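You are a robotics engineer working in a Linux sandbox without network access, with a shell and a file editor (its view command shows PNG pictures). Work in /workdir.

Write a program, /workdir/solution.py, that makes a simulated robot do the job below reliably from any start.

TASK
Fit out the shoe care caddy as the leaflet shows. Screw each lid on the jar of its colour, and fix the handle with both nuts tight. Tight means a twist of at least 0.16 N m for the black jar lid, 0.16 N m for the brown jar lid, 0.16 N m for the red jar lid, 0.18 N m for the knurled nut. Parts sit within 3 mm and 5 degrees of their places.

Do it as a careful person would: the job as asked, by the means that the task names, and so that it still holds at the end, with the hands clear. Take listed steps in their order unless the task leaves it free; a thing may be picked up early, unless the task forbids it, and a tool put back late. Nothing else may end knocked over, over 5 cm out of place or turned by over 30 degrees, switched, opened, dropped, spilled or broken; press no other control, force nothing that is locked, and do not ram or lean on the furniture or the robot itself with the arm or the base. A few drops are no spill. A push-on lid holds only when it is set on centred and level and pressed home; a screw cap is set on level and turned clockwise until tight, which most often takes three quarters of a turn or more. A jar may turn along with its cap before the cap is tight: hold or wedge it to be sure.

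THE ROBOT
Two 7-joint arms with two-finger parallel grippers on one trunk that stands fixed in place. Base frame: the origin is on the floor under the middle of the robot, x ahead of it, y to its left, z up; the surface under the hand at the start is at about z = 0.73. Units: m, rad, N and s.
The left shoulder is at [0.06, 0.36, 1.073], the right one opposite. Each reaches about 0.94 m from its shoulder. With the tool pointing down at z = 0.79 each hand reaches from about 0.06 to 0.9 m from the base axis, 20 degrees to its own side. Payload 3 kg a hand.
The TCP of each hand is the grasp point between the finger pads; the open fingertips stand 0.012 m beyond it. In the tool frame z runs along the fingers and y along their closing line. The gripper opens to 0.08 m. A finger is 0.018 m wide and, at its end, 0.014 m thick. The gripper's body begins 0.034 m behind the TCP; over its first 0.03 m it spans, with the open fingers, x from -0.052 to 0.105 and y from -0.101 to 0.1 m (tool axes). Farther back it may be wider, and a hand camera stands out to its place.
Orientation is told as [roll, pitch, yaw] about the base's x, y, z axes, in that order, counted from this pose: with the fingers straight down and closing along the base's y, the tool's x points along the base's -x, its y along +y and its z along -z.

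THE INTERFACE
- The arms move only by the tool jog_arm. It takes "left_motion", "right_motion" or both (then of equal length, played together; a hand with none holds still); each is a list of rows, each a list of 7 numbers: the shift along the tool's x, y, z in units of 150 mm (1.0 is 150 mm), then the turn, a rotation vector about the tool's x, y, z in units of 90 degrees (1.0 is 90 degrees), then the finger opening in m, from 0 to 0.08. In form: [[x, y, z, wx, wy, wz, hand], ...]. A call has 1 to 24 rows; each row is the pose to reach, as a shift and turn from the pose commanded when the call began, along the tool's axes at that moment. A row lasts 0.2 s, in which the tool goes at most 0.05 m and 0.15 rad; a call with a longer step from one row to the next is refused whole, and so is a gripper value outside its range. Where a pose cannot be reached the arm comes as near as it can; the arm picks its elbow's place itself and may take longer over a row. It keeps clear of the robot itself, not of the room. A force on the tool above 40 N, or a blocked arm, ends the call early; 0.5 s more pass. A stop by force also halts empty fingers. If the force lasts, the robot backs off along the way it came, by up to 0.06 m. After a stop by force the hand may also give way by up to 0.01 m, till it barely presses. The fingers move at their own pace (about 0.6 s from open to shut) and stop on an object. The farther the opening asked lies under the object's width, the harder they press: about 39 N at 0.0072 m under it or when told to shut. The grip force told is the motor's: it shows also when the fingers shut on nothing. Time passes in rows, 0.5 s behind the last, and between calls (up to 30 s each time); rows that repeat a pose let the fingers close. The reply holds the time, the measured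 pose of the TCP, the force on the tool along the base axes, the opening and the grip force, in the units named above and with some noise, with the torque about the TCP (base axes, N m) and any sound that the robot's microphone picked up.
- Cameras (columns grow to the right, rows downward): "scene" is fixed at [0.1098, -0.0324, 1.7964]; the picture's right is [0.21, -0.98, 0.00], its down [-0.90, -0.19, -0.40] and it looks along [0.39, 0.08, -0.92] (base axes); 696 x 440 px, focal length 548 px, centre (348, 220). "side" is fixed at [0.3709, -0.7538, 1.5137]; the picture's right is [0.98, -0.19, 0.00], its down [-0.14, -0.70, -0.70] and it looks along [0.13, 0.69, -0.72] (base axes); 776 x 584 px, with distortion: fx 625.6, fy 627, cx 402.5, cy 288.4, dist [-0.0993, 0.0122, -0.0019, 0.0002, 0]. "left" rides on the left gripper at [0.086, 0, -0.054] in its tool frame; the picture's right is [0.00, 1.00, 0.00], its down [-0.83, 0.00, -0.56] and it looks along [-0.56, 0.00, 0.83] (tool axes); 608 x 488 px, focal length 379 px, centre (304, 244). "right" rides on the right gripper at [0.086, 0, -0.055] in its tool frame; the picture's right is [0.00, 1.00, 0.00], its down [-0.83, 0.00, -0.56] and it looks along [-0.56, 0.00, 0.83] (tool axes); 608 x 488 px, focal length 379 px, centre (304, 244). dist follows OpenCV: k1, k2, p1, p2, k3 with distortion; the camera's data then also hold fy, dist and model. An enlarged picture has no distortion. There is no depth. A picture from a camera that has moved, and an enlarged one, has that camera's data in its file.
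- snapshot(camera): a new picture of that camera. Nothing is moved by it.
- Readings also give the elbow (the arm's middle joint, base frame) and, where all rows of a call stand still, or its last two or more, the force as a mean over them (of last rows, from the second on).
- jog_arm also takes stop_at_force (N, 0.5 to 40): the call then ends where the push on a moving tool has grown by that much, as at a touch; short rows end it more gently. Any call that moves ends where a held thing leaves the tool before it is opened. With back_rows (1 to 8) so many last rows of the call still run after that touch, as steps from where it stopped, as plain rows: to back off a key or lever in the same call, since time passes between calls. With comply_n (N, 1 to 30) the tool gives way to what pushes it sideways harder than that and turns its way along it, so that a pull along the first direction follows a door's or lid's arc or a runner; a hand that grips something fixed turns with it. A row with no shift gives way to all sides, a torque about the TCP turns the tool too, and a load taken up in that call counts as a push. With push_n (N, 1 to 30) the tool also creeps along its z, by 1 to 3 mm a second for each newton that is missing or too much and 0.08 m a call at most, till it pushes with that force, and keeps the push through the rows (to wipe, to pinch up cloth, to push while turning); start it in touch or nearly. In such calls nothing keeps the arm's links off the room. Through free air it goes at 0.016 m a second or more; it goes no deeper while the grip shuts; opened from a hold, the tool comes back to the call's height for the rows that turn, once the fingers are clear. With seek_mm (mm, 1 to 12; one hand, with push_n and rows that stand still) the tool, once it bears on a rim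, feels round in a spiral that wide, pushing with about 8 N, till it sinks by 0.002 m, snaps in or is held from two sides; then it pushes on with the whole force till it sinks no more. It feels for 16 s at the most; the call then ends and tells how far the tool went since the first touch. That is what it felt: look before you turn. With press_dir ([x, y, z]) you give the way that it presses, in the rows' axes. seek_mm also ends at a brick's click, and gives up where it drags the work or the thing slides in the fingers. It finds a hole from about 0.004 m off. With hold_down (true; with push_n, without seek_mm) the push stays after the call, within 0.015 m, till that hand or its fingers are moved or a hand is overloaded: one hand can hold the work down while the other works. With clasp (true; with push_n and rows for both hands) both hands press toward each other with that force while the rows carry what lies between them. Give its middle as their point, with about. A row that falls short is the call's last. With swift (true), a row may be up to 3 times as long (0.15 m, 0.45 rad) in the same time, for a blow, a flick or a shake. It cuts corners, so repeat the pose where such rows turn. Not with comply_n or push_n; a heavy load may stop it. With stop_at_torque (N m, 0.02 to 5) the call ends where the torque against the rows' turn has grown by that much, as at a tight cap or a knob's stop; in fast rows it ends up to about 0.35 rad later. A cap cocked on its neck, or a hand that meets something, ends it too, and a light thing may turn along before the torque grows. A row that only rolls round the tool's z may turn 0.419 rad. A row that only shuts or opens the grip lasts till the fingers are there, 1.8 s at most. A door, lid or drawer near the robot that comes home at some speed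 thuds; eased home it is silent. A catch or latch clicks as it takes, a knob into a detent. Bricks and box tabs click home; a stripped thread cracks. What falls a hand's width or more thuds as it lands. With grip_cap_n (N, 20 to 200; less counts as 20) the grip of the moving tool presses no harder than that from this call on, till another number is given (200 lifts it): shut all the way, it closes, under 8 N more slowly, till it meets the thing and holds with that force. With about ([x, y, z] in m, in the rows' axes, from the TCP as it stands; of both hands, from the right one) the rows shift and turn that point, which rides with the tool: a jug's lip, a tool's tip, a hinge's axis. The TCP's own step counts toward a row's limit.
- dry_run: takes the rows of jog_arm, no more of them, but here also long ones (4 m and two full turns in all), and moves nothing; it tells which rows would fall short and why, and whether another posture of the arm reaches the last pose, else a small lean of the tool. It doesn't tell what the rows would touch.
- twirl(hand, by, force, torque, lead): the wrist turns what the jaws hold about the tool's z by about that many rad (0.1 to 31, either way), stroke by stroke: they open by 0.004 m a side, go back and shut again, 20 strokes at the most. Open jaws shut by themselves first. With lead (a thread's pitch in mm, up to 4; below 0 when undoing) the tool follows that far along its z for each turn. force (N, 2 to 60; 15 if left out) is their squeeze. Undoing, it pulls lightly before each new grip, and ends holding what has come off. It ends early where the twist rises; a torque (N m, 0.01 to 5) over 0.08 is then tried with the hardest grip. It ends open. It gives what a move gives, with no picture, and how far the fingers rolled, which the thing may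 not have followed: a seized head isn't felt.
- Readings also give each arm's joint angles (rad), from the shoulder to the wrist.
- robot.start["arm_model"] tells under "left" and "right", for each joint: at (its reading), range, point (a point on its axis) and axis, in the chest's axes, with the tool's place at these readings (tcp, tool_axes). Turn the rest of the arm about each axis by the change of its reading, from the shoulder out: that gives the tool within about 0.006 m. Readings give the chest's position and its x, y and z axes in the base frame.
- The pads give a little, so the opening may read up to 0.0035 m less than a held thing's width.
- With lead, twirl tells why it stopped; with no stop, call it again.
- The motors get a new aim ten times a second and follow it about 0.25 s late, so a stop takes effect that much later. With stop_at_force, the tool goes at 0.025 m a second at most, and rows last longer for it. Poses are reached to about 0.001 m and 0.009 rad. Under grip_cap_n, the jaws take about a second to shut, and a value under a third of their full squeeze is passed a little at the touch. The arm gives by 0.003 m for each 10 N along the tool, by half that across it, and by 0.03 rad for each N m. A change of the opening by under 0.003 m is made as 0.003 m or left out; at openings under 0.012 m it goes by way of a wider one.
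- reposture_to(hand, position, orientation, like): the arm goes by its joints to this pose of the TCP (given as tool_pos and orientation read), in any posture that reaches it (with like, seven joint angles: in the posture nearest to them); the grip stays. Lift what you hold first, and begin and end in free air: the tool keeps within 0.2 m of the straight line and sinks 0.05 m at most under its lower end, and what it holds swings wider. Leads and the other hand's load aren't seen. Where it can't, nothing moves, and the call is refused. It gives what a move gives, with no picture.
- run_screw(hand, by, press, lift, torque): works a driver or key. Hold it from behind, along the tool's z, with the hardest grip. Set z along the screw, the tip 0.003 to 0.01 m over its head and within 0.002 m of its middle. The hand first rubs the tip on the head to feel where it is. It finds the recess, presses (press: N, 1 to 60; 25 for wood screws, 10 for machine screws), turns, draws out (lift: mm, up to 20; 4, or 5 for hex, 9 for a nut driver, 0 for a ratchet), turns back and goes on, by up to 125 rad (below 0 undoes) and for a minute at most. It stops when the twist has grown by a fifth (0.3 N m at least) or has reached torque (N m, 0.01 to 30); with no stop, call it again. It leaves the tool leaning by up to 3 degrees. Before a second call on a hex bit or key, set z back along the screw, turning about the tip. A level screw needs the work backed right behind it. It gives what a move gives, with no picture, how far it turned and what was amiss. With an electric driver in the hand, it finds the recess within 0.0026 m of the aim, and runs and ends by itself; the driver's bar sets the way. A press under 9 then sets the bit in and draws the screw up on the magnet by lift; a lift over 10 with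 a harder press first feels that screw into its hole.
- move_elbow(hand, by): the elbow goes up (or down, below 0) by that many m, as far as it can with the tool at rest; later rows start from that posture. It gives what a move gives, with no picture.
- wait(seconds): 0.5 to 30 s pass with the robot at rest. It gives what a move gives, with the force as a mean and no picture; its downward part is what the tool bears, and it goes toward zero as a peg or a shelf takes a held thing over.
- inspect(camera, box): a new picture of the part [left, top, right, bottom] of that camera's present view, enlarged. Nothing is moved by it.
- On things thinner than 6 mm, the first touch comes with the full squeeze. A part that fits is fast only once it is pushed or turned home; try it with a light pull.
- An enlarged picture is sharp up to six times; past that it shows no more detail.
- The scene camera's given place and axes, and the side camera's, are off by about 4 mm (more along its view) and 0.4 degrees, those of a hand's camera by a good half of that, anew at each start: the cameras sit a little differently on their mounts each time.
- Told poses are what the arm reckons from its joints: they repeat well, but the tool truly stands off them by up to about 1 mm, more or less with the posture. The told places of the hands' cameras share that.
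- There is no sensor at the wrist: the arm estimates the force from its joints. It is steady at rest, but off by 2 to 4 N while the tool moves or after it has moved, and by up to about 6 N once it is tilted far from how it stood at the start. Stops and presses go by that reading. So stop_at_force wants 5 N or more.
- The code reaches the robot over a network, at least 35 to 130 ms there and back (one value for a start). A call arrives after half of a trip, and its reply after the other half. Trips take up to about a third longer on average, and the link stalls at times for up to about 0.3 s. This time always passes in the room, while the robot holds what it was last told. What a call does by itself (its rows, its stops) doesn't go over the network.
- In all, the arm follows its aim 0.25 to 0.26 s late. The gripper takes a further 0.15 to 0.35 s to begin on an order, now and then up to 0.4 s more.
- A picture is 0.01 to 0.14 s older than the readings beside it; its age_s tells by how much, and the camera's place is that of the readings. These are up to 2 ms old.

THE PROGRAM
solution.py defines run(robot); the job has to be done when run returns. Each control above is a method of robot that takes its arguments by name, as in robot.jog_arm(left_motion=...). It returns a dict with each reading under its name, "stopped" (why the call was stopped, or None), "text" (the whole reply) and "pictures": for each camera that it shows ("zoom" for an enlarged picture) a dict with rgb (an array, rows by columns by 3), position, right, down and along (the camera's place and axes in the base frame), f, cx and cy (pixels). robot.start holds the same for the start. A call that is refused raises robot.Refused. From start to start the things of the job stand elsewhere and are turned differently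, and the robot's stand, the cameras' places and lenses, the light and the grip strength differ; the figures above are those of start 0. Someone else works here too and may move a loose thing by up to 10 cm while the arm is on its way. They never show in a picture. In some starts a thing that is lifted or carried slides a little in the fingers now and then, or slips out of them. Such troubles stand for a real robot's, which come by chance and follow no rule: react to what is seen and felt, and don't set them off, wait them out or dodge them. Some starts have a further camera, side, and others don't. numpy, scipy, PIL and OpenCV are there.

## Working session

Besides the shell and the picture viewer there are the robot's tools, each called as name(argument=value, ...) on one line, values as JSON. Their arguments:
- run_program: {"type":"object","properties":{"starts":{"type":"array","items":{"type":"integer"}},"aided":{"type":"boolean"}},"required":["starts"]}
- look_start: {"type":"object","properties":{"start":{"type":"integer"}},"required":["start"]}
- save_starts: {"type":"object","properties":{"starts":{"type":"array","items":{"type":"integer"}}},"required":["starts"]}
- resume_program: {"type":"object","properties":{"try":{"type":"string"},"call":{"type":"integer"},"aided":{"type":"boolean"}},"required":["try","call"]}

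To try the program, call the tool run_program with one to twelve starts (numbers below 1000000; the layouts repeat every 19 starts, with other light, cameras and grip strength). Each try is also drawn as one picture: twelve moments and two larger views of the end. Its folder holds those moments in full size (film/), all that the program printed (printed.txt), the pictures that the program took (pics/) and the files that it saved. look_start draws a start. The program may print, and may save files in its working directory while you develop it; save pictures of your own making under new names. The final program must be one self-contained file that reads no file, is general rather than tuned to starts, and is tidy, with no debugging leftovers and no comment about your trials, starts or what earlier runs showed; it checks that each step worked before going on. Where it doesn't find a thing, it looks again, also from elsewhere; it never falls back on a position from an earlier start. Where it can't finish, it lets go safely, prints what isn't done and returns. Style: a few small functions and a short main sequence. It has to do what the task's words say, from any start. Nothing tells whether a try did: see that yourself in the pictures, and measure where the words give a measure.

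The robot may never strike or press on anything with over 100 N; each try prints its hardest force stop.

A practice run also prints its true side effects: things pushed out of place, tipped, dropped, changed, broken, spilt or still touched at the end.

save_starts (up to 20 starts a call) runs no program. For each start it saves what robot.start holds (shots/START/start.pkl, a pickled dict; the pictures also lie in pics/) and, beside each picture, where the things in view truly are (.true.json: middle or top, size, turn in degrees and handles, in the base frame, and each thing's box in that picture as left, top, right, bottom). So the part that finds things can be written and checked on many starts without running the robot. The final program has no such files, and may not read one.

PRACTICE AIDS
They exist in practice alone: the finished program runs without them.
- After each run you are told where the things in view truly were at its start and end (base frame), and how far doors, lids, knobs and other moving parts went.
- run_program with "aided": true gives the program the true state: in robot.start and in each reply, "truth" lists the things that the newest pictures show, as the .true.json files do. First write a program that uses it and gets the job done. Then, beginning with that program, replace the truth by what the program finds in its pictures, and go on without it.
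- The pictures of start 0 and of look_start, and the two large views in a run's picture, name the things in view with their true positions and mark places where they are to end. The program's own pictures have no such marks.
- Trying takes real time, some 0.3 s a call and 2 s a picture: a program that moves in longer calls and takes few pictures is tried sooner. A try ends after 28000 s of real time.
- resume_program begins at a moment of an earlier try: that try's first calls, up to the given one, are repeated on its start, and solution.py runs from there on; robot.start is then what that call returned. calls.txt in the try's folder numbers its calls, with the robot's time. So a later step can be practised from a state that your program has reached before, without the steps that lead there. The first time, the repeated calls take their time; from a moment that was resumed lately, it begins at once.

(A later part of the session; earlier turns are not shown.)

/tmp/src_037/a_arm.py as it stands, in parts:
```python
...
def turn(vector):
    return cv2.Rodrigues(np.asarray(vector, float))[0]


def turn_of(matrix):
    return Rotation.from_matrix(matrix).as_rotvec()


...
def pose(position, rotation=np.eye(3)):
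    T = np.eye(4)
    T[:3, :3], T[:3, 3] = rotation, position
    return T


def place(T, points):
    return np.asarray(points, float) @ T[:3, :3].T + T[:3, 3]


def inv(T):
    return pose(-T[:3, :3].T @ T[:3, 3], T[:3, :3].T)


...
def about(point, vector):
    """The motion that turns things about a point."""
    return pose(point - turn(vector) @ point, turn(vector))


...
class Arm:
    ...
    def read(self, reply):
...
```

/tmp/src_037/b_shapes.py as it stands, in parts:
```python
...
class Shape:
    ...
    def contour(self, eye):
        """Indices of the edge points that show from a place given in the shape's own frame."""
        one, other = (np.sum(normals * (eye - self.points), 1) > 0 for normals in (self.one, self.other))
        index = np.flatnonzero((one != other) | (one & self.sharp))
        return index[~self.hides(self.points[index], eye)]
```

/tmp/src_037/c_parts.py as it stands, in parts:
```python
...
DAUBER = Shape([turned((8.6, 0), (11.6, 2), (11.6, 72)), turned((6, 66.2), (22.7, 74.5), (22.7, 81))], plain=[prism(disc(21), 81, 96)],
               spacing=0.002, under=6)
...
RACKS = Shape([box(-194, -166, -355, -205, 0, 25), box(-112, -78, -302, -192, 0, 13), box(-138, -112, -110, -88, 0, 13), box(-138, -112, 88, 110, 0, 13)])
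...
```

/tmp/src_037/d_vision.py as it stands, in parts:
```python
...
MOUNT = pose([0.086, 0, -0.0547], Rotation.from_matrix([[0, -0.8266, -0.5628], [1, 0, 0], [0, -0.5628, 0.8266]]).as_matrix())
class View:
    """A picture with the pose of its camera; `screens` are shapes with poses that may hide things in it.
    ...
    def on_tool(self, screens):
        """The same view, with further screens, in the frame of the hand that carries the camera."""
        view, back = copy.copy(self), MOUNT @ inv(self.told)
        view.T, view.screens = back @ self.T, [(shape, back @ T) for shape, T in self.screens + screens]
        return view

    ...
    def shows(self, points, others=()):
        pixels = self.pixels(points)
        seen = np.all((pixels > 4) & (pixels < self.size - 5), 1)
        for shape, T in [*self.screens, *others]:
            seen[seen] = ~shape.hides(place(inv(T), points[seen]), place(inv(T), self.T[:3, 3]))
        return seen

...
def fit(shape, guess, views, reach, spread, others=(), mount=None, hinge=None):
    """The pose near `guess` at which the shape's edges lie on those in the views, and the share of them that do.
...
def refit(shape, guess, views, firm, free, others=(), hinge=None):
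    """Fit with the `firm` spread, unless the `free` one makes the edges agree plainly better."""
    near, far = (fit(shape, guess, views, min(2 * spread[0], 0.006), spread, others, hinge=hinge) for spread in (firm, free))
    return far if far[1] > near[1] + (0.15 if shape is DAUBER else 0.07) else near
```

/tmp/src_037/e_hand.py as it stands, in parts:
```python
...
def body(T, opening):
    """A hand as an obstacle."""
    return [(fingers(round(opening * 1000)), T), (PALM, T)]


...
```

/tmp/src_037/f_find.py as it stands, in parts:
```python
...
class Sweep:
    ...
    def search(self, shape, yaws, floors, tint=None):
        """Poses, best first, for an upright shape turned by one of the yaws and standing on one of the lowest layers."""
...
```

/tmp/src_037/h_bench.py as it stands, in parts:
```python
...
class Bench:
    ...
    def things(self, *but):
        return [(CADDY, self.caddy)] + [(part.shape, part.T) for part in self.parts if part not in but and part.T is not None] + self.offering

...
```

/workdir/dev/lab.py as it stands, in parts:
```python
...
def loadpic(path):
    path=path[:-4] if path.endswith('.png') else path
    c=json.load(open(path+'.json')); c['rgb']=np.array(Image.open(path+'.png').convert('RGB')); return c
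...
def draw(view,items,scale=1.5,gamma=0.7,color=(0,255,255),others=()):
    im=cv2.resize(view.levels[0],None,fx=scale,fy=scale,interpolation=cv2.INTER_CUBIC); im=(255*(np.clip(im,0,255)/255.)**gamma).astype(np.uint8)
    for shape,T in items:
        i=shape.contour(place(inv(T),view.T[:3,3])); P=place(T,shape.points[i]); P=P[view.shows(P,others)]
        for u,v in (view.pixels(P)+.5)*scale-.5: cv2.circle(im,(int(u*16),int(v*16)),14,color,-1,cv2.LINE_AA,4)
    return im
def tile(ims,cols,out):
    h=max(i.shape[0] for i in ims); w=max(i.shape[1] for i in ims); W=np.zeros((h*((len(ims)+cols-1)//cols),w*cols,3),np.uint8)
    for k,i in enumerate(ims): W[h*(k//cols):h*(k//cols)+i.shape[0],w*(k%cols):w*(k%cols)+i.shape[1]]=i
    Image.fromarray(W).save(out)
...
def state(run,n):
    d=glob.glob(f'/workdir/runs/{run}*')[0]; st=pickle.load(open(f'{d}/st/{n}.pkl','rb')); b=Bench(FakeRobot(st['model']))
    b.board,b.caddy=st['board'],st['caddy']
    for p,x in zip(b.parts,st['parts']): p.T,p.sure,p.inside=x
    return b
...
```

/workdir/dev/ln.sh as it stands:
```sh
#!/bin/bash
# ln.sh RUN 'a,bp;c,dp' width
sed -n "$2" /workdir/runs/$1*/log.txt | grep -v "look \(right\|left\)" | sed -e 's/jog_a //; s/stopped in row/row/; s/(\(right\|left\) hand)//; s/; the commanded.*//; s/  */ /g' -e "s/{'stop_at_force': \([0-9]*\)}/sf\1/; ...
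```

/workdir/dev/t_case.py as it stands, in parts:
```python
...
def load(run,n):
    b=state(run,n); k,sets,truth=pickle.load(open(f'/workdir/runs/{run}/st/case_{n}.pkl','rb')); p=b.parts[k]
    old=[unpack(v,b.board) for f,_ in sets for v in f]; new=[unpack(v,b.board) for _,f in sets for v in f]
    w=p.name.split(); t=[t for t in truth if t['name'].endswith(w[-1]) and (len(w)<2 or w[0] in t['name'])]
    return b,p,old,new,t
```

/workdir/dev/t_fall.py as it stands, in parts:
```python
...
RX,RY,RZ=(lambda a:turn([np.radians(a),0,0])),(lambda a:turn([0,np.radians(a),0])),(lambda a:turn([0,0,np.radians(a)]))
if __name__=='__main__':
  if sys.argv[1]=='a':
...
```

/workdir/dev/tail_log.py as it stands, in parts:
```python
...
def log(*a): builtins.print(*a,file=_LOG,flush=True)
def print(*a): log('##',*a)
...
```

View /tmp/p.png

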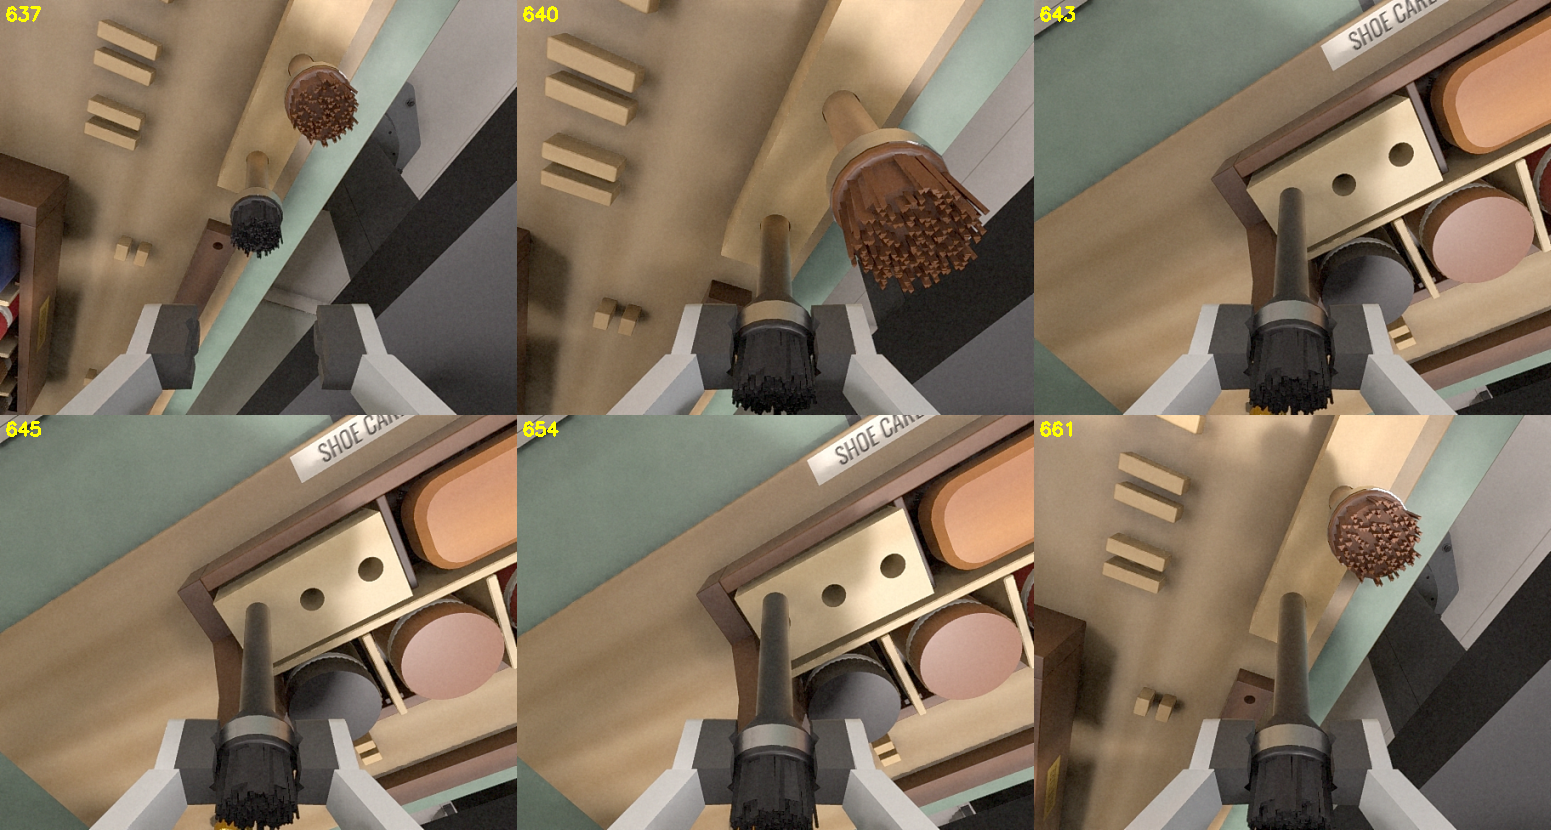

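```bash
cd /workdir; cat > dev/slides.py <<'E'
import re,sys,glob,numpy as np
for f in sorted(sum([glob.glob(f'/workdir/runs/{r}*/log.txt') for r in sys.argv[1:]],[])):
    L=open(f).read().split('\n'); state=''; last=''; op=0
    for i,l in enumerate(L[:-1]):
        if l.startswith('STATE'): state=l
        m=re.match(r' #(\d+) (jog_a|repos)',l)
        if m: last=l
        a=re.match(r'   fit (\w+) n=(\d) r=2 share=([\d.]+) \[(.*)\]',l); b=re.match(r'   fit (\w+) n=(\d) r=6 share=([\d.]+) \[(.*)\]',L[i+1])
        if a and b and a[1]==b[1] and a[1]!='CADDY':
            if float(b[3])>float(a[3])+(.15 if a[1]=='DAUBER' else .07): print(f.split('/')[-2],state,last.split()[0],a[1],a[3],b[3],np.array(b[4].split(),float).round().astype(int))
E
python3 dev/slides.py 035 037 039; for s in 109 112 113 114; do echo "=== $s"; n=$(grep -n "## the nut is not where" runs/039_start$s/log.txt | head -1 | cut -d: -f1); dev/ln.sh 039_start$s "$((n-32)),$((n))p" 170; grep -n "spot nut" runs/039_start$s/log.txt; done
```

```text
035_start101 STATE 497 sponge #505 SQUEEZED 0.50 0.65 [ -6  -1   3   6 -29   6]
035_start101 STATE 773 brown dauber #781 DAUBER 0.50 0.77 [ -8   0   6  -2 -48   0]
035_start101 STATE 889 nut #897 NUT 0.71 0.82 [ 0 -1  0  5 38  0]
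035_start102 STATE 97 short divider #105 SHORT 0.82 0.92 [  2   0  -7   1 -18   2]
035_start102 STATE 121 short divider #129 SHORT 0.84 0.91 [ 0  0 -1  4 -3 -9]
035_start102 STATE 145 short divider #158 SHORT 0.80 0.93 [ -2   0   2   4 -64  -7]
035_start102 STATE 244 black lid #252 LID 0.73 0.87 [  1   0  -1 -20   8   1]
035_start102 STATE 579 sponge #587 SQUEEZED 0.52 0.66 [ -5   0   3   7 -36   9]
035_start102 STATE 674 dauber block #687 BLOCK 0.50 0.97 [ 2  0  2 -2 40  0]
035_start103 STATE 226 red jar #266 JAR 0.63 0.88 [  0   0   2   4 -14   0]
035_start103 STATE 531 sponge #542 SQUEEZED 0.65 0.74 [ -2   0   0   4 -26  -3]
035_start103 STATE 531 sponge #580 SQUEEZED 0.44 0.71 [  1   0   2 -10   0   3]
035_start103 STATE 740 handle #756 HANDLE 0.51 0.89 [ 1  0  3  0 -2 -4]
037_start105 STATE 121 short divider #134 SHORT 0.66 0.87 [ -4   0   7   2 -79   4]
037_start105 STATE 530 sponge #556 SQUEEZED 0.58 0.72 [ -5  -1   4   0 -36  -9]
037_start106 STATE 370 brown lid #409 LID 0.68 0.91 [  1   0   0  -5 -51   0]
037_start106 STATE 370 brown lid #464 LID 0.59 0.69 [  0   0   2   7 -27  -1]
037_start106 STATE 547 sponge #573 SQUEEZED 0.56 0.75 [ 0 -1  2 24  5 -4]
037_start106 STATE 613 dauber block #626 BLOCK 0.44 0.94 [ 3  0  4 -1 72 -2]
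037_start106 STATE 792 nut #800 NUT 0.64 0.90 [  0  -1   0  -4 -59   0]
037_start107 STATE 169 black jar #185 JAR 0.60 0.86 [ -1   0   3   1 -31  -3]
037_start107 STATE 493 sponge #519 SQUEEZED 0.59 0.70 [ -5   0   2   2 -33   2]
037_start108 STATE 70 long divider #78 LONG 0.69 0.91 [ 0  0 -1 18 -5  4]
037_start108 STATE 521 sponge #534 SQUEEZED 0.46 0.69 [ 2  1  3 -8  6  5]
039_start109 STATE 136 short divider #144 SHORT 0.79 0.90 [ -1   1   1  11 -16 -10]
039_start110 STATE 533 sponge #541 SQUEEZED 0.51 0.62 [ -6  -1   2  -4 -19 -17]
039_start110 STATE 651 brown dauber #659 DAUBER 0.59 0.75 [ -7   0   3 -14 -36  -2]
039_start110 STATE 651 brown dauber #673 DAUBER 0.53 0.81 [ 12   0  -3   9 108   0]
039_start111 STATE 527 sponge #604 SQUEEZED 0.61 0.72 [ -2   0   1   4 -24  -4]
039_start112 STATE 345 brown lid #387 LID 0.79 0.88 [ 1  0 -1  6 13  0]
039_start112 STATE 345 brown lid #392 LID 0.31 0.89 [  1   0   4   0 -10   0]
039_start112 STATE 496 sponge #507 SQUEEZED 0.48 0.73 [ 1  0 -2 -1 23 -5]
039_start112 STATE 634 brown dauber #642 DAUBER 0.48 0.69 [ -4   1   2  -3 -44   0]
039_start112 STATE 634 brown dauber #656 DAUBER 0.56 0.78 [ 9 -1 -6 10 59  0]
039_start113 STATE 121 short divider #129 SHORT 0.85 0.93 [  0   0   0   7   3 -13]
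039_start113 STATE 605 sponge #675 SQUEEZED 0.52 0.62 [ -6  -1   3  10 -37  -5]
039_start113 STATE 926 nut #1038 NUT 0.74 0.84 [ 2  0 -2  0  8  0]
039_start114 STATE 130 short divider #171 SHORT 0.80 0.94 [  0   1   1   4  35 -16]
039_start114 STATE 130 short divider #230 SHORT 0.74 0.89 [  1   0   3  -6 -27   2]
039_start114 STATE 640 sponge #651 SQUEEZED 0.58 0.65 [ -6  -1   3  12 -40   4]
039_start114 STATE 640 sponge #656 SQUEEZED 0.50 0.62 [ -5  -1   3   8 -43  -7]
039_start115 STATE 97 short divider #110 SHORT 0.84 0.93 [ 1  0 -1 -3 -2 -6]
039_start115 STATE 509 sponge #581 SQUEEZED 0.38 0.70 [ -3   1   2 -10 -51   2]
039_start115 STATE 597 brush #605 BRUSH 0.24 0.52 [  3   0   0   3   3 -41]
039_start115 STATE 597 brush #617 BRUSH 0.49 0.57 [  4   0   0   8 -23   4]
039_start115 STATE 689 black dauber #697 DAUBER 0.50 0.67 [ -17    0    4    5 -129    1]
039_start115 STATE 689 black dauber #702 DAUBER 0.56 0.84 [ 17   0  -6  -1 103   0]
039_start116 STATE 511 sponge #552 SQUEEZED 0.64 0.74 [-1 -1  0 11 -8  7]
039_start116 STATE 628 black dauber #639 DAUBER 0.59 0.78 [ -17    0   -1   -9 -186   -2]
039_start116 STATE 628 black dauber #653 DAUBER 0.47 0.83 [15  0 -8  3 90  1]
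=== 109
 #705 r t=1179 [570.2 -9.9 917.8] [-0. -0. 1.57] F [-1 -1 0] op=25.6 
 fit HANDLE n=1 r=2 share=0.90 [ 0. -0. 0.1 0. -0.1 -0.1]
 fit HANDLE n=1 r=6 share=0.92 [ 0.7 -0. 0.1 0. -0. -0.2]
 fit CADDY n=2 r=2 share=0.87 [-0.1 -0.4 -0.1 -0.7 -0.6 -0.5]
 #707 r t=1180 [570.3 -9.9 917.6] [ 0. -0.01 1.56] F [-1 -1 0] op=25.6 
 #708 r t=1181 [568.8 -9. 909.8] [-0. -0. 1.56] F [-1 0 0] op=25.6 
 #709 r t=1182 [570.3 -9.8 909.5] [-0. -0. 1.57] F [-1 0 1] op=25.6 
 #710 r t=1183 [570.3 -9.8 909.5] [-0. -0. 1.57] F [0 0 1] op=25.6 
 #711 r t=1186 [569.7 -9.8 872.8] [-0. -0. 1.56] F [0 1 1] op=25.6 sf10 
 #712 r t=1187 [569.6 -9.6 871.7] [-0. -0. 1.56] F [1 0 1] op=32.5 
 #713 r t=1188 [569.4 -10.2 922.5] [-0. -0. 1.56] F [0 1 0] op=32.5 
 #715 r t=1190 [569. -10.5 991.7] [ 0. -0. 1.56] F [ 0 -2 -1] op=32.5 
 fit CADDY n=2 r=2 share=0.85 [ 0.1 0. 0.3 -0.7 0.3 0.2]
 fit HANDLE n=2 r=6 share=0.87 [ 0.5 -0.6 -0.1 0.2 0. 1. ]
 fit HANDLE n=2 r=6 share=0.87 [ 0.4 -0.9 -0.6 5.6 7.6 1.4]
## handle: 0.9 mm and 0.2 degrees off its place
STATE 716 nut
== nut left insert cost=1.7 hold=0.00 w=0.025 take [-188. 376. 17. -17. 8. 1292.] put [ 3. 143. 156. -1. -3. 783.] 2s
 #717 r t=1194 [569. -10.5 991.7] [-0. -0. 1.56] F [ 0 -2 -1] op=80.0 
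 #718 repos r t=1197 [ 329.7 -659.7 1120.5] [ 0. 0. -0.] F [-1 -1 0] op=80.0 
 #719 r t=1198 [ 329.8 -660.2 1120. ] [ 0. 0. -0.] F [-2 -1 1] op=80.0 
 #720 l t=1199 [ 420.5 340.4 1250.1] [0. 0. 0.] F [0 1 0] op=39.0 
 #721 repos l t=1201 [378.7 369.1 970.1] [-0.01 0.02 1.3 ] F [-2 2 -1] op=39.0 
 #722 l t=1202 [378.7 369.5 877.5] [-0. 0.01 1.29] F [ 0 3 -2] op=39.0 
 #724 l t=1204 [380.2 367.9 817.4] [-0. 0.01 1.29] F [-1 2 -1] op=39.0 
 fit NUT n=2 r=6 share=0.49 [0.1 0.1 0. 0. 0. 0.3]
 fit NUT n=2 r=6 share=0.49 [-0.1 -0.2 0.7 -2.3 3.1 -8. ]
## the nut is not where it should be
1175:  spot nut guess [-188.  376.] reach 0.07 but [] -> 0.83 [-181.  324.    8.] [-0.    0.01  1.  ] 14s
=== 112
 #726 l t=1276 [597.9 -15.9 907.3] [ 0.01 0. -1.54] F [-1 0 0] op=25.8 
 #727 l t=1278 [624.8 -8.4 916.1] [ 0. -0.01 -1.54] F [0 0 0] op=25.8 
 #729 l t=1279 [626.3 -8. 914.7] [ 0. -0.01 -1.54] F [1 0 0] op=25.8 
 fit HANDLE n=1 r=2 share=0.95 [-0. 0. 0. -0. -0.7 1.8]
 fit HANDLE n=1 r=6 share=0.96 [ 0.5 0. 0. 0. -1.6 2.1]
 fit CADDY n=2 r=2 share=0.72 [ 0.2 -0.4 1.4 -0.7 -0.4 1.3]
 #731 l t=1280 [625.4 -8.8 916.6] [ 0. 0. -1.54] F [ 1 -1 0] op=25.8 
 #732 l t=1281 [625.9 -10. 909. ] [ 0. -0. -1.53] F [0 0 0] op=25.8 
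 #733 l t=1282 [626. -9.1 908.7] [ 0. -0. -1.54] F [1 0 0] op=25.8 
 #734 l t=1284 [625.5 -8.7 909.2] [ 0. -0. -1.53] F [0 0 1] op=25.8 
 #735 l t=1286 [625.9 -9.9 872.9] [ 0. -0. -1.53] F [-2 1 5] op=25.8 sf10 
 #736 l t=1288 [625.9 -10. 873. ] [ 0. -0. -1.53] F [0 0 0] op=32.8 
 #737 l t=1290 [625.4 -9.6 920.3] [ 0. -0. -1.53] F [0 0 0] op=32.8 
 #739 l t=1291 [626.7 -9.4 993.2] [-0. 0. -1.54] F [0 1 1] op=32.8 
 fit CADDY n=2 r=2 share=0.86 [ 0.7 0.1 1.5 -0.5 0.7 0.3]
 fit HANDLE n=2 r=6 share=0.89 [ 0.1 -0.4 0.3 -0.9 0. -3.5]
 fit HANDLE n=2 r=6 share=0.91 [-0.4 1.8 1.3 -6.3 26.2 -3.2]
## handle: 1.9 mm and 0.1 degrees off its place
STATE 740 nut
== nut left insert cost=1.6 hold=0.00 w=0.025 take [-212. 242. 16. -32. -0. 2701.] put [ 3. 144. 156. -1. 1. 2656.] 2s
 #741 l t=1295 [626.7 -9.4 993. ] [-0. 0. -1.54] F [0 0 1] op=38.6 
 #742 repos l t=1299 [403.9 232.9 969.9] [-0. 0.02 2.7 ] F [ 0 1 -1] op=38.6 
 #743 l t=1300 [404.6 233.6 877.5] [-0. 0.02 2.7 ] F [-1 0 1] op=38.6 
 #745 l t=1302 [405.4 233. 817.2] [-0.01 0.02 2.71] F [0 0 1] op=38.6 
 fit NUT n=2 r=6 share=0.56 [-0.4 0.2 0. -0. 0.1 -1.6]
 fit NUT n=2 r=6 share=0.56 [-0.2 0. 0.9 -5.2 8.6 11. ]
## the nut is not where it should be
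1206:  spot nut guess [-212.  242.] reach 0.07 but [] -> 0.87 [-152.  196.    8.] [ 0.02 -0.    1.  ] 15s
=== 113
 locate nut 0.39 [-227. 343. -1.] [-0.38 0.1 0.92] 6s
 spot nut guess [-227. 342.] reach 0.07 but [] -> 0.58 [-228. 343. 2.] [ 0.91 0.41 -0.02] 20s
== nut left stand cost=2.7 hold=1.43 w=0.025 take [-233. 343. 12. -96. -283. 66.] put False 16s
 #988 l t=1890 [480.5 292.6 969.4] [ 0. 0.1 -2.4] F [ 0 0 -1] op=33.3 
 #989 repos l t=1893 [399.3 293.4 969.9] [-0.11 -0.28 0.09] F [ 0 -4 -1] op=33.3 
 #990 l t=1895 [398.2 293.3 865.3] [-0.11 -0.28 0.07] F [ 0 -2 -1] op=33.3 
 #992 l t=1896 [417.1 289.3 808.1] [-0.1 -0.28 0.08] F [-1 -3 -1] op=33.3 
 fit NUT n=2 r=6 share=0.68 [ 0.3 0. 0. 0. -0.3 5. ]
 fit NUT n=2 r=6 share=0.68 [ -0.1 -0.1 0.8 2.7 -24. -1.7]
 #994 l t=1900 [433.2 284.1 750.9] [-0.1 -0.28 0.08] F [ 0 -2 -1] op=33.3 sf8 
 #995 l t=1901 [433.1 284.1 751.2] [-0.1 -0.28 0.08] F [ 0 -2 0] op=22.9 
 fit NUT n=1 r=2 share=0.71 [ 0.1 0. -0. -0. 0.1 0. ]
 fit NUT n=1 r=6 share=0.71 [ 0.3 -0. -0.2 0.1 -0.3 0.6]
 arch z [58. 59. 69. 80. 82. 80. 60.]
 #997 l t=1908 [565.7 96.3 839. ] [-0.73 0.54 0.07] F [ 1 -2 -1] op=22.9 
 #998 l t=1910 [485.1 115.5 818.3] [-0.35 0.92 0.21] F [ 0 -1 0] op=22.9 
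 #1000 l t=1911 [484.6 115.8 800.4] [-0.33 0.92 0.22] F [-1 -2 0] op=22.9 
 fit NUT n=1 r=2 share=0.90 [ 0.4 -0. -0.3 0. 1.9 0. ]
 fit NUT n=1 r=6 share=0.91 [ 0.7 -0. -0.3 0.5 18.8 1.5]
 #1002 l t=1914 [485.1 115.8 759.9] [-0.33 0.92 0.23] F [-1 0 2] op=22.9 sf10 row 10 : TOUCH
 #1003 l t=1915 [485.6 115.1 761. ] [-0.33 0.92 0.23] F [ 1 -2 2] op=32.5 
 #1004 l t=1917 [518.3 140.5 788.2] [-0.33 0.92 0.23] F [-1 -1 1] op=33.0 
 #1006 l t=1918 [563.9 173.3 829.9] [-0.33 0.92 0.23] F [-1 -2 -1] op=33.0 
 fit NUT n=2 r=6 share=0.29 [ 3.7 -1.4 0. -0. 0.1 -24.1]
 fit NUT n=2 r=6 share=0.35 [ 5.1 -1.5 2.1 13.4 8.5 20.8]
## the nut is not where it should be
1486:  spot nut guess [-232.  343.] reach 0.07 but [] -> 0.61 [-228.  343.    2.] [ 0.02 -1.   -0.02] 22s
1520:  spot nut guess [-232.  343.] reach 1.00 but [] -> 0.53 [-227.  342.    1.] [ 1.    0.08 -0.06] 31s
1538:  spot nut guess [-227.  342.] reach 0.07 but [] -> 0.58 [-228.  343.    2.] [ 0.91  0.41 -0.02] 20s
1592:  spot nut guess [-188.  170.] reach 0.07 but [] -> 0.74 [-182.  172.    7.] [-0.01 -0.01  1.  ] 11s
=== 114
 #934 r t=1722 [572.4 -9.8 991.4] [-0. -0. 1.57] F [-1 -1 -2] op=79.5 
 #935 repos r t=1726 [ 329.5 -660.4 1119.8] [ 0. -0. 0.] F [-1 0 1] op=79.5 
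 #936 r t=1727 [ 329.8 -659.2 1120.7] [-0. -0. 0.] F [-1 0 0] op=79.5 
 #937 l t=1728 [ 418.9 340.7 1250.1] [ 0.01 0.01 -0. ] F [ 2 -1 -3] op=33.4 
 #938 repos l t=1732 [623.5 225.4 970.4] [-0.02 -0.52 -2.27] F [ 1 1 -1] op=33.4 
 #939 l t=1734 [624.4 225.4 863.5] [-0.01 -0.52 -2.27] F [-1 2 -2] op=33.4 
 #941 l t=1735 [603.5 203.4 812.5] [-0.02 -0.52 -2.26] F [ 1 1 -2] op=33.4 
 fit NUT n=2 r=6 share=0.81 [-0.8 0.5 -0.1 0.1 -0.2 -6.4]
 fit NUT n=2 r=6 share=0.81 [-1.2 0.1 -0.4 0.7 -2.5 -4.1]
 #943 l t=1738 [582.7 181.1 760.6] [-0. -0.52 -2.28] F [ 1 0 -2] op=33.4 sf8 
 #944 l t=1740 [582.7 181.1 760.6] [-0. -0.52 -2.28] F [ 0 1 -1] op=24.4 
 fit NUT n=1 r=2 share=0.78 [-0.1 0.1 0. -0.3 0.5 0.1]
 fit NUT n=1 r=6 share=0.59 [ 1.4 0.3 -1. -2.3 130. 1.3]
 arch z [142. 115. 115. 108. 90. 58. 58.]
 #946 l t=1746 [441.8 49.1 822. ] [ 0.01 -0.19 -0.92] F [ 1 0 -3] op=24.4 
 #947 l t=1748 [446.1 -7.8 821.7] [-0.12 -0.33 -0.47] F [ 0 0 -3] op=24.4 
 #949 l t=1750 [444.1 -7. 804.1] [-0.12 -0.33 -0.47] F [ 1 -2 -3] op=24.4 
 fit NUT n=1 r=2 share=0.71 [-0.1 -0.1 0.1 0.1 0.4 -0. ]
 fit NUT n=1 r=6 share=0.57 [ 5.7 0.2 -5.8 -0.3 18.8 -0.2]
 #951 l t=1753 [444. -7.6 762.6] [-0.12 -0.33 -0.46] F [ 1 1 -1] op=24.4 sf10 row 10 : TOUCH
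 #952 l t=1755 [444.1 -7.6 762.6] [-0.12 -0.33 -0.46] F [ 2 0 -2] op=31.5 
 #953 l t=1756 [432.7 5.4 809.4] [-0.12 -0.33 -0.46] F [ 0 0 -3] op=31.5 
 #955 l t=1758 [414.9 21.8 875.3] [-0.12 -0.33 -0.46] F [ 0 0 -2] op=31.5 
 fit NUT n=2 r=6 share=0.56 [ -3.4 0.8 -0. 0. -0.1 -18.2]
 fit NUT n=2 r=6 share=0.62 [ -3.1 1.1 0.4 5.7 -84. -18.5]
## the nut is not where it should be
1483:  spot nut guess [-126.   -0.] reach 0.07 but [] -> 0.90 [-128.   -1.    8.] [-0.01  0.01  1.  ] 13s
1596:  spot nut guess [-225.  307.] reach 0.07 but [] -> 0.76 [-224.  309.    2.] [0.66 0.36 0.65] 18s
```

```bash
cd /workdir; cat dev/lab.py dev/pics.py; ls runs/039_start116/pics | sed -n 1,6p; cat runs/039_start116/pics/$(ls runs/039_start116/pics | grep json | sed -n 10p); grep -c "" runs/039_start116/calls.txt
```

```text
import glob, json, pickle, os, sys, time
from PIL import Image
for _f in sorted(glob.glob('/workdir/src/*.py')): exec(compile(open(_f).read(),_f,'exec'))
np.set_printoptions(precision=4,suppress=True,linewidth=170)
def loadpic(path):
    path=path[:-4] if path.endswith('.png') else path
    c=json.load(open(path+'.json')); c['rgb']=np.array(Image.open(path+'.png').convert('RGB')); return c
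def survey(s):
    d=glob.glob(f'/workdir/runs/0*_start{s}/survey.pkl')
    if not d: return None
    log=pickle.load(open(d[0],'rb'))
    for l in log: l[2]['rgb']=cv2.imdecode(l[2]['rgb'],1)
    return log
def draw(view,items,scale=1.5,gamma=0.7,color=(0,255,255),others=()):
    im=cv2.resize(view.levels[0],None,fx=scale,fy=scale,interpolation=cv2.INTER_CUBIC); im=(255*(np.clip(im,0,255)/255.)**gamma).astype(np.uint8)
    for shape,T in items:
        i=shape.contour(place(inv(T),view.T[:3,3])); P=place(T,shape.points[i]); P=P[view.shows(P,others)]
        for u,v in (view.pixels(P)+.5)*scale-.5: cv2.circle(im,(int(u*16),int(v*16)),14,color,-1,cv2.LINE_AA,4)
    return im
def tile(ims,cols,out):
    h=max(i.shape[0] for i in ims); w=max(i.shape[1] for i in ims); W=np.zeros((h*((len(ims)+cols-1)//cols),w*cols,3),np.uint8)
    for k,i in enumerate(ims): W[h*(k//cols):h*(k//cols)+i.shape[0],w*(k%cols):w*(k%cols)+i.shape[1]]=i
    Image.fromarray(W).save(out)
def calibrated(s):
    """views of a survey with corrections, caddy pose, truth"""
    f=f'/workdir/dev/cache_{s}.pkl'; log=survey(s)
    if not log: return None
    if not os.path.exists(f):
        ld=[t for t in log[0][-1] if t['name']=='long divider'][0]['centre']; out={}
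        for side in ('right','left'):
            vs=[View(l[2],screens=[(fingers(80),l[3])]) for l in log if l[0]==side and l[1]=='caddy']
            T,sh=fit(CADDY,pose([ld[0]+.127,ld[1],.741]),vs,.003,(.01,.01,.004,.004,.004,.03),mount=(.002,.004)); assert sh>.75
            out[side]=(inv(vs[0].told)@vs[0].T,T)
        pickle.dump(out,open(f,'wb'))
    out=pickle.load(open(f,'rb')); vs=[]
    for l in log:
        v=View(l[2],out[l[0]][0],[(fingers(80),l[3])]); v.side,v.tag=l[0],l[1]; vs.append(v)
    return vs,out['right'][1],log[0][-1]
def unpack(d,board):
    v=View.__new__(View); v.told,v.T,v.f,v.centre,v.wood=d['told'],d['T'],d['f'],d['centre'],d['wood']
    im=cv2.imdecode(d['jpg'],1).astype(np.float32); v.levels=[im]; v.size=np.array(im.shape[1::-1]); v.former=None
    v.screens=[(fingers(abs(d['op'])),d['fing']),(RACKS,board)]; return v
class FakeRobot:
    def __init__(s,model):
        s.start=pickle.load(open('/workdir/shots/0/start.pkl','rb')); s.start['arm_model']=model
def state(run,n):
    d=glob.glob(f'/workdir/runs/{run}*')[0]; st=pickle.load(open(f'{d}/st/{n}.pkl','rb')); b=Bench(FakeRobot(st['model']))
    b.board,b.caddy=st['board'],st['caddy']
    for p,x in zip(b.parts,st['parts']): p.T,p.sure,p.inside=x
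    return b
def viewsets(run,board):
    d=glob.glob(f'/workdir/runs/{run}*')[0]; out={}
    for f in sorted(glob.glob(d+'/st/views_*.pkl'),key=lambda f:int(f.split('_')[-1][:-4])):
        at,vs=pickle.load(open(f,'rb')); out[int(f.split('_')[-1][:-4])]=(at,[unpack(v,board) for v in vs])
    return out
import sys,glob,re,numpy as np,cv2
from PIL import Image
# usage: pics.py RUN cols scale call...  (pictures of the given snapshot calls, by log numbering)
run=glob.glob(f'/workdir/runs/{sys.argv[1]}*')[0]; cols=int(sys.argv[2]); sc=float(sys.argv[3])
looks=[int(m.group(1)) for l in open(run+'/log.txt') for m in [re.match(r' #(\d+) look',l)] if m]
files=sorted(glob.glob(run+'/pics/*.png'),key=lambda f:int(f.split('/')[-1].split('_')[0]))[-len(looks):]
ims=[]
for c in sys.argv[4:]:
    f=files[looks.index(int(c))]; im=np.array(Image.open(f).convert('RGB')); im=(255*(im/255.)**0.7).astype(np.uint8)
    im=cv2.resize(im,None,fx=sc,fy=sc,interpolation=cv2.INTER_AREA if sc<1 else cv2.INTER_CUBIC); cv2.putText(im,c,(5,20),0,0.6,(255,255,0),2); ims.append(im)
h,w=ims[0].shape[:2]; W=np.zeros((h*((len(ims)+cols-1)//cols),w*cols,3),np.uint8)
for k,i in enumerate(ims): W[h*(k//cols):h*(k//cols)+h,w*(k%cols):w*(k%cols)+w]=i
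Image.fromarray(W).save('/tmp/p.png')
000_left.json
000_left.png
000_right.json
000_right.png
000_scene.json
000_scene.png
{"position": [0.5912, -0.0368, 1.0416], "right": [-0.6756, -0.7373, -0.001], "down": [-0.6472, 0.5924, 0.4798], "along": [-0.3531, 0.3247, -0.8774], "f": 379.3, "cx": 304.0, "cy": 244.0, "age_s": 0.019}1656
```

```bash
cd /workdir/dev; export PYTHONPATH=.:$PYTHONPATH OMP_NUM_THREADS=1; cat > t_held.py <<'E'
from lab import *
import re
def cases(runs,word='dauber'):
    for d in sorted(sum([glob.glob(f'/workdir/runs/{r}*') for r in runs],[])):
        L=open(d+'/log.txt').read().split('\n')
        looks=[int(m.group(1)) for l in L for m in [re.match(r' #(\d+) look',l)] if m]
        files=sorted(glob.glob(d+'/pics/*.png'),key=lambda f:int(f.split('/')[-1].split('_')[0]))[-len(looks):]
        for i,l in enumerate(L):
            m=re.match(r'STATE (\d+) (\w+ dauber)',l)
            if m and 'insert' in L[i+1] and 'hold=0.00' in L[i+1]:
                n=int(m[1]); st=pickle.load(open(f'{d}/st/{n}.pkl','rb')); b=state(os.path.basename(d),n)
                k=next(j for j in range(i,len(L)) if re.search(r'op=2[12]\.',L[j])); c=int(L[k].split()[0][1:]); ls=[x for x in looks if x>c][:3]
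                side=0 if ' r ' in L[k][:16] else 1; op=float(re.search(r'op=([\d.]+)',L[k])[1])
                vs=[]
                for x in ls:
                    v=View(loadpic(files[looks.index(x)]),st['hands'][side][0],wood=st['hands'][side][1]); v.screens=body(v.told@inv(MOUNT),op/1000)[:1]; vs.append(v)
                part=next(p for p in b.parts if p.name==m[2])
                yield os.path.basename(d)[-3:],m[2],b,part,vs
FIRM,FREE=(0.001, 0.0005, 0.0005, 0.004, 0.006, 0.004), (0.01, 0.001, 0.01, 0.02, 0.15, 0.02)
def err(A,B): return np.r_[(A[:3,3]-B[:3,3])*1000,turn_of(A[:3,:3]@B[:3,:3].T)*1000].round(1)
if __name__=='__main__':
    for run,name,b,part,vs in cases(['035','037','039']):
        held=inv(part.holds[0].T); out=[]
        for scr in (b.things(part),b.things(part)+[(RACKS,b.board)]):
            v=[vs[0].on_tool(scr)]
            (A,a),(B,bb)=(fit(DAUBER,held,v,min(2*s[0],.006),s,hinge=inv(held)[:3,3]) for s in (FIRM,FREE))
            out.append(f'{a:.2f} {bb:.2f} {"*" if bb>a+.15 else " "} {err(B,held)[[0,2,4]].round().astype(int)}')
        v=[vs[2].on_tool(b.things(part))]
        (A,a),(B,bb)=(fit(DAUBER,held,v,min(2*s[0],.006),s,hinge=inv(held)[:3,3]) for s in (FIRM,FREE))
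        print(run,name[:5],' | '.join(f'{o:32s}' for o in out),f'| carry {a:.2f} {bb:.2f}',err(A,held)[[0,2,4]].round(1),err(B,held)[[0,2,4]].round(1))
E
python3 t_held.py
```

```text
101 black 0.61 0.70   [ -8   0 -84]        | 0.73 0.79   [ -7   0 -80]        | carry 0.80 0.83 [ 0.3 -0.2  0.1] [  0.8  -3.  -29.2]
101 brown 0.63 0.72   [ -8   3 -49]        | 0.79 0.84   [ -7   3 -37]        | carry 0.83 0.86 [ 0.2 -0.2 -0.4] [  0.3  -2.1 -23.5]
101 red d 0.64 0.71   [ -6   1 -56]        | 0.74 0.86   [ -7   0 -78]        | carry 0.80 0.83 [-0.3 -0.1 -1.5] [  0.4  -1.8 -15.2]
101 black 0.73 0.84   [ -2  -4 -89]        | 0.73 0.84   [ -2  -4 -89]        | carry 0.39 0.43 [-0.9 -0.3  0.3] [ 5.  -4.  20.7]
101 brown 0.52 0.76 * [ -9   7 -51]        | 0.52 0.76 * [ -9   7 -51]        | carry 0.25 0.26 [-0.1 -0.1  0.5] [ -0.5  -2.1 -36.4]
101 red d 0.76 0.81   [ -3  -3 -78]        | 0.76 0.81   [ -3  -3 -78]        | carry 0.30 0.30 [-0.1 -0.1  0.2] [  1.5  -2.9 -12.8]
103 black 0.58 0.70   [ -11   -2 -142]     | 0.71 0.76   [ -8   0 -91]        | carry 0.81 0.83 [ 0.  -0.1 -1.5] [  0.1  -1.7 -22.3]
103 brown 0.59 0.74 * [ -5   2 -44]        | 0.70 0.83   [ -6   1 -65]        | carry 0.85 0.85 [ 0.8  0.1 -1.4] [  1.4  -1.5 -16.7]
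103 red d 0.63 0.69   [ -4  -3 -79]        | 0.77 0.82   [ -3  -2 -60]        | carry 0.82 0.80 [ 0.1  0.1 -1.1] [ -2.1  -3.1 -67.5]
105 black 0.72 0.79   [ -1  -3 -77]        | 0.80 0.87   [ -1  -3 -81]        | carry 0.83 0.87 [ 1.3  0.3 -2.4] [  1.7  -0.9 -16.5]
105 brown 0.68 0.74   [ -1  -2 -48]        | 0.82 0.85   [ -2  -3 -70]        | carry 0.86 0.87 [ 0.1 -0.  -2.2] [  0.5  -1.5 -16.7]
105 red d 0.65 0.75   [ -4  -3 -86]        | 0.76 0.82   [ -4  -2 -79]        | carry 0.80 0.85 [ 0.1  0.2 -2. ] [ -0.6  -0.6 -20.2]
107 black 0.69 0.74   [ -1  -2 -36]        | 0.81 0.85   [ -1  -2 -49]        | carry 0.86 0.87 [ 0.2 -0.  -2.3] [  0.6  -1.3 -16.9]
107 brown 0.68 0.75   [ -2  -2 -49]        | 0.78 0.86   [ -1  -2 -31]        | carry 0.84 0.88 [-0.4 -0.1 -2. ] [ -0.1  -1.6 -17.5]
107 red d 0.68 0.77   [ -2  -3 -62]        | 0.80 0.85   [ -2  -3 -68]        | carry 0.85 0.87 [-0.  -0.2 -0.5] [  0.2  -1.9 -18.8]
108 black 0.59 0.68   [ -8  -1 -97]        | 0.72 0.74   [ -6   1 -45]        | carry 0.80 0.84 [ 0.3 -0.2 -0.9] [  1.5  -3.1 -23.5]
108 brown 0.61 0.68   [ -2  -4 -76]        | 0.74 0.74   [ -7   2 -58]        | carry 0.78 0.83 [ 0.2 -0.2  0.1] [  0.5  -2.3 -22.9]
109 black 0.78 0.83   [ -4  -1 -58]        | 0.78 0.83   [ -4  -1 -58]        | carry 0.83 0.86 [-0.4 -0.1 -1.6] [ -0.2  -1.2 -14.1]
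109 brown 0.74 0.74   [ -1  -2 -36]        | 0.83 0.84   [ -2  -4 -72]        | carry 0.77 0.83 [-0.3 -0.1 -1.1] [ -0.5  -1.4 -19.8]
109 red d 0.69 0.71   [ -2  -3 -59]        | 0.84 0.85   [ -2  -3 -56]        | carry 0.82 0.86 [-0.3 -0.1 -2. ] [ -0.5  -1.3 -19.4]
110 black 0.66 0.74   [ -1  -3 -50]        | 0.80 0.86   [ -2  -4 -60]        | carry 0.80 0.81 [-0.2 -0.2 -1. ] [  0.3  -1.5 -14.2]
110 brown 0.57 0.75 * [ -6   2 -35]        | 0.69 0.85 * [ -8   2 -66]        | carry 0.82 0.81 [-0.3 -0.1 -0.3] [-0.1 -0.4 -3. ]
110 red d 0.58 0.64   [ -2  -1 -42]        | 0.75 0.78   [ -3  -1 -58]        | carry 0.77 0.82 [ 0.2  0.1 -2.7] [  0.7  -1.9 -23.8]
111 black 0.67 0.70   [ -2  -1 -34]        | 0.81 0.83   [ -2  -1 -44]        | carry 0.73 0.75 [-0.   0.3 -3.1] [ -0.8   0.3 -12.7]
111 brown 0.69 0.74   [ -2  -1 -38]        | 0.80 0.85   [ -3  -2 -57]        | carry 0.81 0.82 [-0.1  0.1 -2. ] [-0.3 -0.1 -8.2]
111 red d 0.68 0.71   [ -1  -1 -22]        | 0.77 0.84   [ -3  -3 -69]        | carry 0.77 0.83 [-0.4 -0.2 -1.7] [  0.2  -2.9 -32.8]
112 black 0.63 0.71   [ -1   0 -36]        | 0.81 0.88   [ -2   0 -46]        | carry 0.78 0.83 [ 0.7  0.5 -2.5] [ -0.3   0.3 -19.6]
112 brown 0.49 0.70 * [ -4   2 -52]        | 0.57 0.80 * [ -4   2 -57]        | carry 0.54 0.72 [ 0.7 -0.3  3.1] [ 5.9  0.3 35.7]
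112 red d 0.65 0.71   [ -2  -2 -47]        | 0.79 0.81   [ -4  -3 -86]        | carry 0.78 0.83 [-0.3  0.1 -2.1] [ -0.5  -0.4 -10.7]
113 black 0.55 0.67   [  -9    0 -109]     | 0.65 0.77   [ -6   3 -52]        | carry 0.79 0.72 [1.4 0.1 0.4] [ 7.1  0.1 67.7]
113 brown 0.69 0.78   [ -7   0 -81]        | 0.69 0.78   [ -7   0 -81]        | carry 0.74 0.69 [ 0.2 -0.3  0.2] [  7.6   0.5 102.3]
113 red d 0.62 0.70   [ -3  -2 -59]        | 0.79 0.87   [ -4  -2 -76]        | carry 0.72 0.79 [ 0.5 -0.1  0.8] [  0.7  -3.1 -35.6]
114 black 0.63 0.74   [ -2  -4 -81]        | 0.79 0.87   [ -3  -4 -81]        | carry 0.79 0.82 [ 0.1 -0.2  0.3] [  1.3  -2.6 -15.4]
114 brown 0.67 0.79   [ -7   0 -79]        | 0.67 0.79   [ -7   0 -79]        | carry 0.31 0.37 [-0.1 -0.1  0.1] [  8.8  -3.2 108. ]
114 red d 0.65 0.73   [ -7  -1 -79]        | 0.80 0.84   [ -8  -1 -90]        | carry 0.76 0.83 [-0.3 -0.3 -1.4] [  1.2  -3.8 -30.8]
115 black 0.52 0.73 * [ -17    0 -178]     | 0.62 0.72   [ -6  -1 -67]        | carry 0.79 0.84 [-0.2 -0.3 -0.3] [  1.3  -3.3 -23. ]
115 brown 0.53 0.66   [ -7   1 -66]        | 0.70 0.80   [ -7   1 -62]        | carry 0.77 0.80 [ 0.4 -0.3  0.4] [  1.3  -4.7 -45.9]
115 red d 0.63 0.67   [ -2  -3 -52]        | 0.80 0.83   [ -2  -2 -52]        | carry 0.75 0.76 [-0.1 -0.3 -0.6] [ -1.7  -4.9 -78.7]
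116 black 0.59 0.79 * [ -16   -1 -181]     | 0.70 0.72   [-13   4 -79]        | carry 0.83 0.89 [-0.3 -0.4  0.4] [  1.1  -3.1 -18.2]
```

```bash
cd /workdir/dev; export PYTHONPATH=.:$PYTHONPATH OMP_NUM_THREADS=1; cat > t_held2.py <<'E'
from t_held import *
rng=np.random.default_rng(0); C=[]
for run,name,b,part,vs in cases(['035','037','039']):
    held=inv(part.holds[0].T); v=[vs[2].on_tool(b.things(part))]
    A,a=fit(DAUBER,held,v,.002,FIRM,hinge=inv(held)[:3,3])
    if a>.72: C.append((run,name,A,v))
print(len(C))
def cur(G,v): return refit(DAUBER,G,v,FIRM,FREE,hinge=inv(G)[:3,3])[0]
def mk(free,margin,starts=(0,),reach=.006):
    def f(G,v):
        h=inv(G)[:3,3]; near=fit(DAUBER,G,v,.002,FIRM,hinge=h)
        far=max((fit(DAUBER,about(np.zeros(3),[0,s,0])@G,v,reach,free,hinge=h) for s in starts),key=lambda r:r[1])
        return (far if far[1]>near[1]+margin else near)[0]
    return f
V={'cur':cur,
   'tight x':mk((0.0015,0.001,0.004,0.02,0.15,0.02),.1),
   'tight x multi':mk((0.0015,0.001,0.004,0.02,0.06,0.02),.1,(0,.07,-.07),.004),
   'x .0007 multi':mk((0.0007,0.001,0.003,0.02,0.06,0.02),.08,(0,.07,-.07),.004),
   'x .0007':mk((0.0007,0.001,0.003,0.02,0.15,0.02),.08),
   }
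P=[(0,0,0),(.03,2,0),(-.03,2,0),(.08,4,0),(-.08,4,0),(0,4,0),(.05,3,1.5),(-.05,3,-1.5)]
for k,f in V.items():
    row=[]
    for ang,dz,dx in P:
        E=[]
        for run,name,A,v in C[::2]:
            G=inv(pose([dx/1000,0,dz/1000],turn([0,ang,0])))@A
            E.append(err(f(G,v),A)[[0,2,4]])
        E=np.abs(E); row.append(f'{np.median(E[:,0]):.1f}/{E[:,0].max():.1f}')
    print(f'{k:16s}',' '.join(f'{r:9s}' for r in row),flush=True)
E
time python3 t_held2.py
```

```text
34
cur              0.1/0.3   0.5/0.9   0.8/3.9   2.1/6.7   4.8/7.5   0.9/9.1   2.1/5.8   2.4/7.4  
tight x          0.1/0.3   0.5/0.9   0.4/3.9   0.8/7.1   4.8/9.6   0.9/9.6   2.3/9.4   0.7/8.6  
tight x multi    0.1/0.3   0.5/0.9   0.3/3.9   2.2/10.8  4.5/5.6   1.0/9.6   2.7/9.0   0.5/1.2  
x .0007 multi    0.1/0.3   0.5/0.9   0.2/3.9   2.2/10.9  3.7/5.1   1.7/9.4   2.6/9.0   0.4/0.9  
x .0007          0.1/0.3   0.5/0.9   0.3/3.9   0.9/9.6   4.8/9.2   0.9/9.5   2.3/9.7   0.7/6.3  
real	1m50.768s
user	1m50.481s
sys	0m0.187s
```

```bash
cd /workdir/dev; export PYTHONPATH=.:$PYTHONPATH OMP_NUM_THREADS=1; cat > t_held3.py <<'E'
from t_held import *
C=[]
for run,name,b,part,vs in cases(['035','037','039']):
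    held=inv(part.holds[0].T); v=[vs[2].on_tool(b.things(part))]
    A,a=fit(DAUBER,held,v,.002,FIRM,hinge=inv(held)[:3,3])
    if a>.72: C.append((run,name,A,v))
pickle.dump(C,open('/tmp/heldcases.pkl','wb'))
ims=[]
for run,name,A,v in C[::4][:8]:
    im=draw(v[0],[(DAUBER,A)],3,.6); ims.append(im[3*190:3*470,3*240:3*370])
tile(ims,4,'/tmp/p.png')
i=DAUBER.contour(place(inv(A),v[0].T[:3,3])); i=i[v[0].shows(place(A,DAUBER.points[i]))]
print(np.unique((DAUBER.points[i,2]*1000).round(1),return_counts=True))
E
time python3 t_held3.py
```

```text
(array([ 2. ,  3. ,  5. ,  7. ,  9. , 11. , 13. , 15. , 17. , 19. , 21. , 23. , 25. , 27. , 29. , 31. , 33. , 35. , 37. , 39. , 41. , 43. , 45. , 47. , 49. , 51. , 53. ,
       55. , 57. , 59. , 61. , 63. , 65. , 67. , 69.7, 71. , 72.4, 73.8, 74.5, 75.6, 77.8, 79.9, 81. ]), array([ 7,  2,  2,  2,  2,  2,  2,  2,  2,  2,  2,  2,  2,  2,  2,  2,  2,  2,  2,  2,  2,  2,  2,  2,  2,  2,  2,  2,  2,  2,  2,  2,  2,  2,  2,  2,  2,  2, 14,  1,
        1,  1, 16]))
real	0m17.740s
user	0m17.155s
sys	0m0.592s
```

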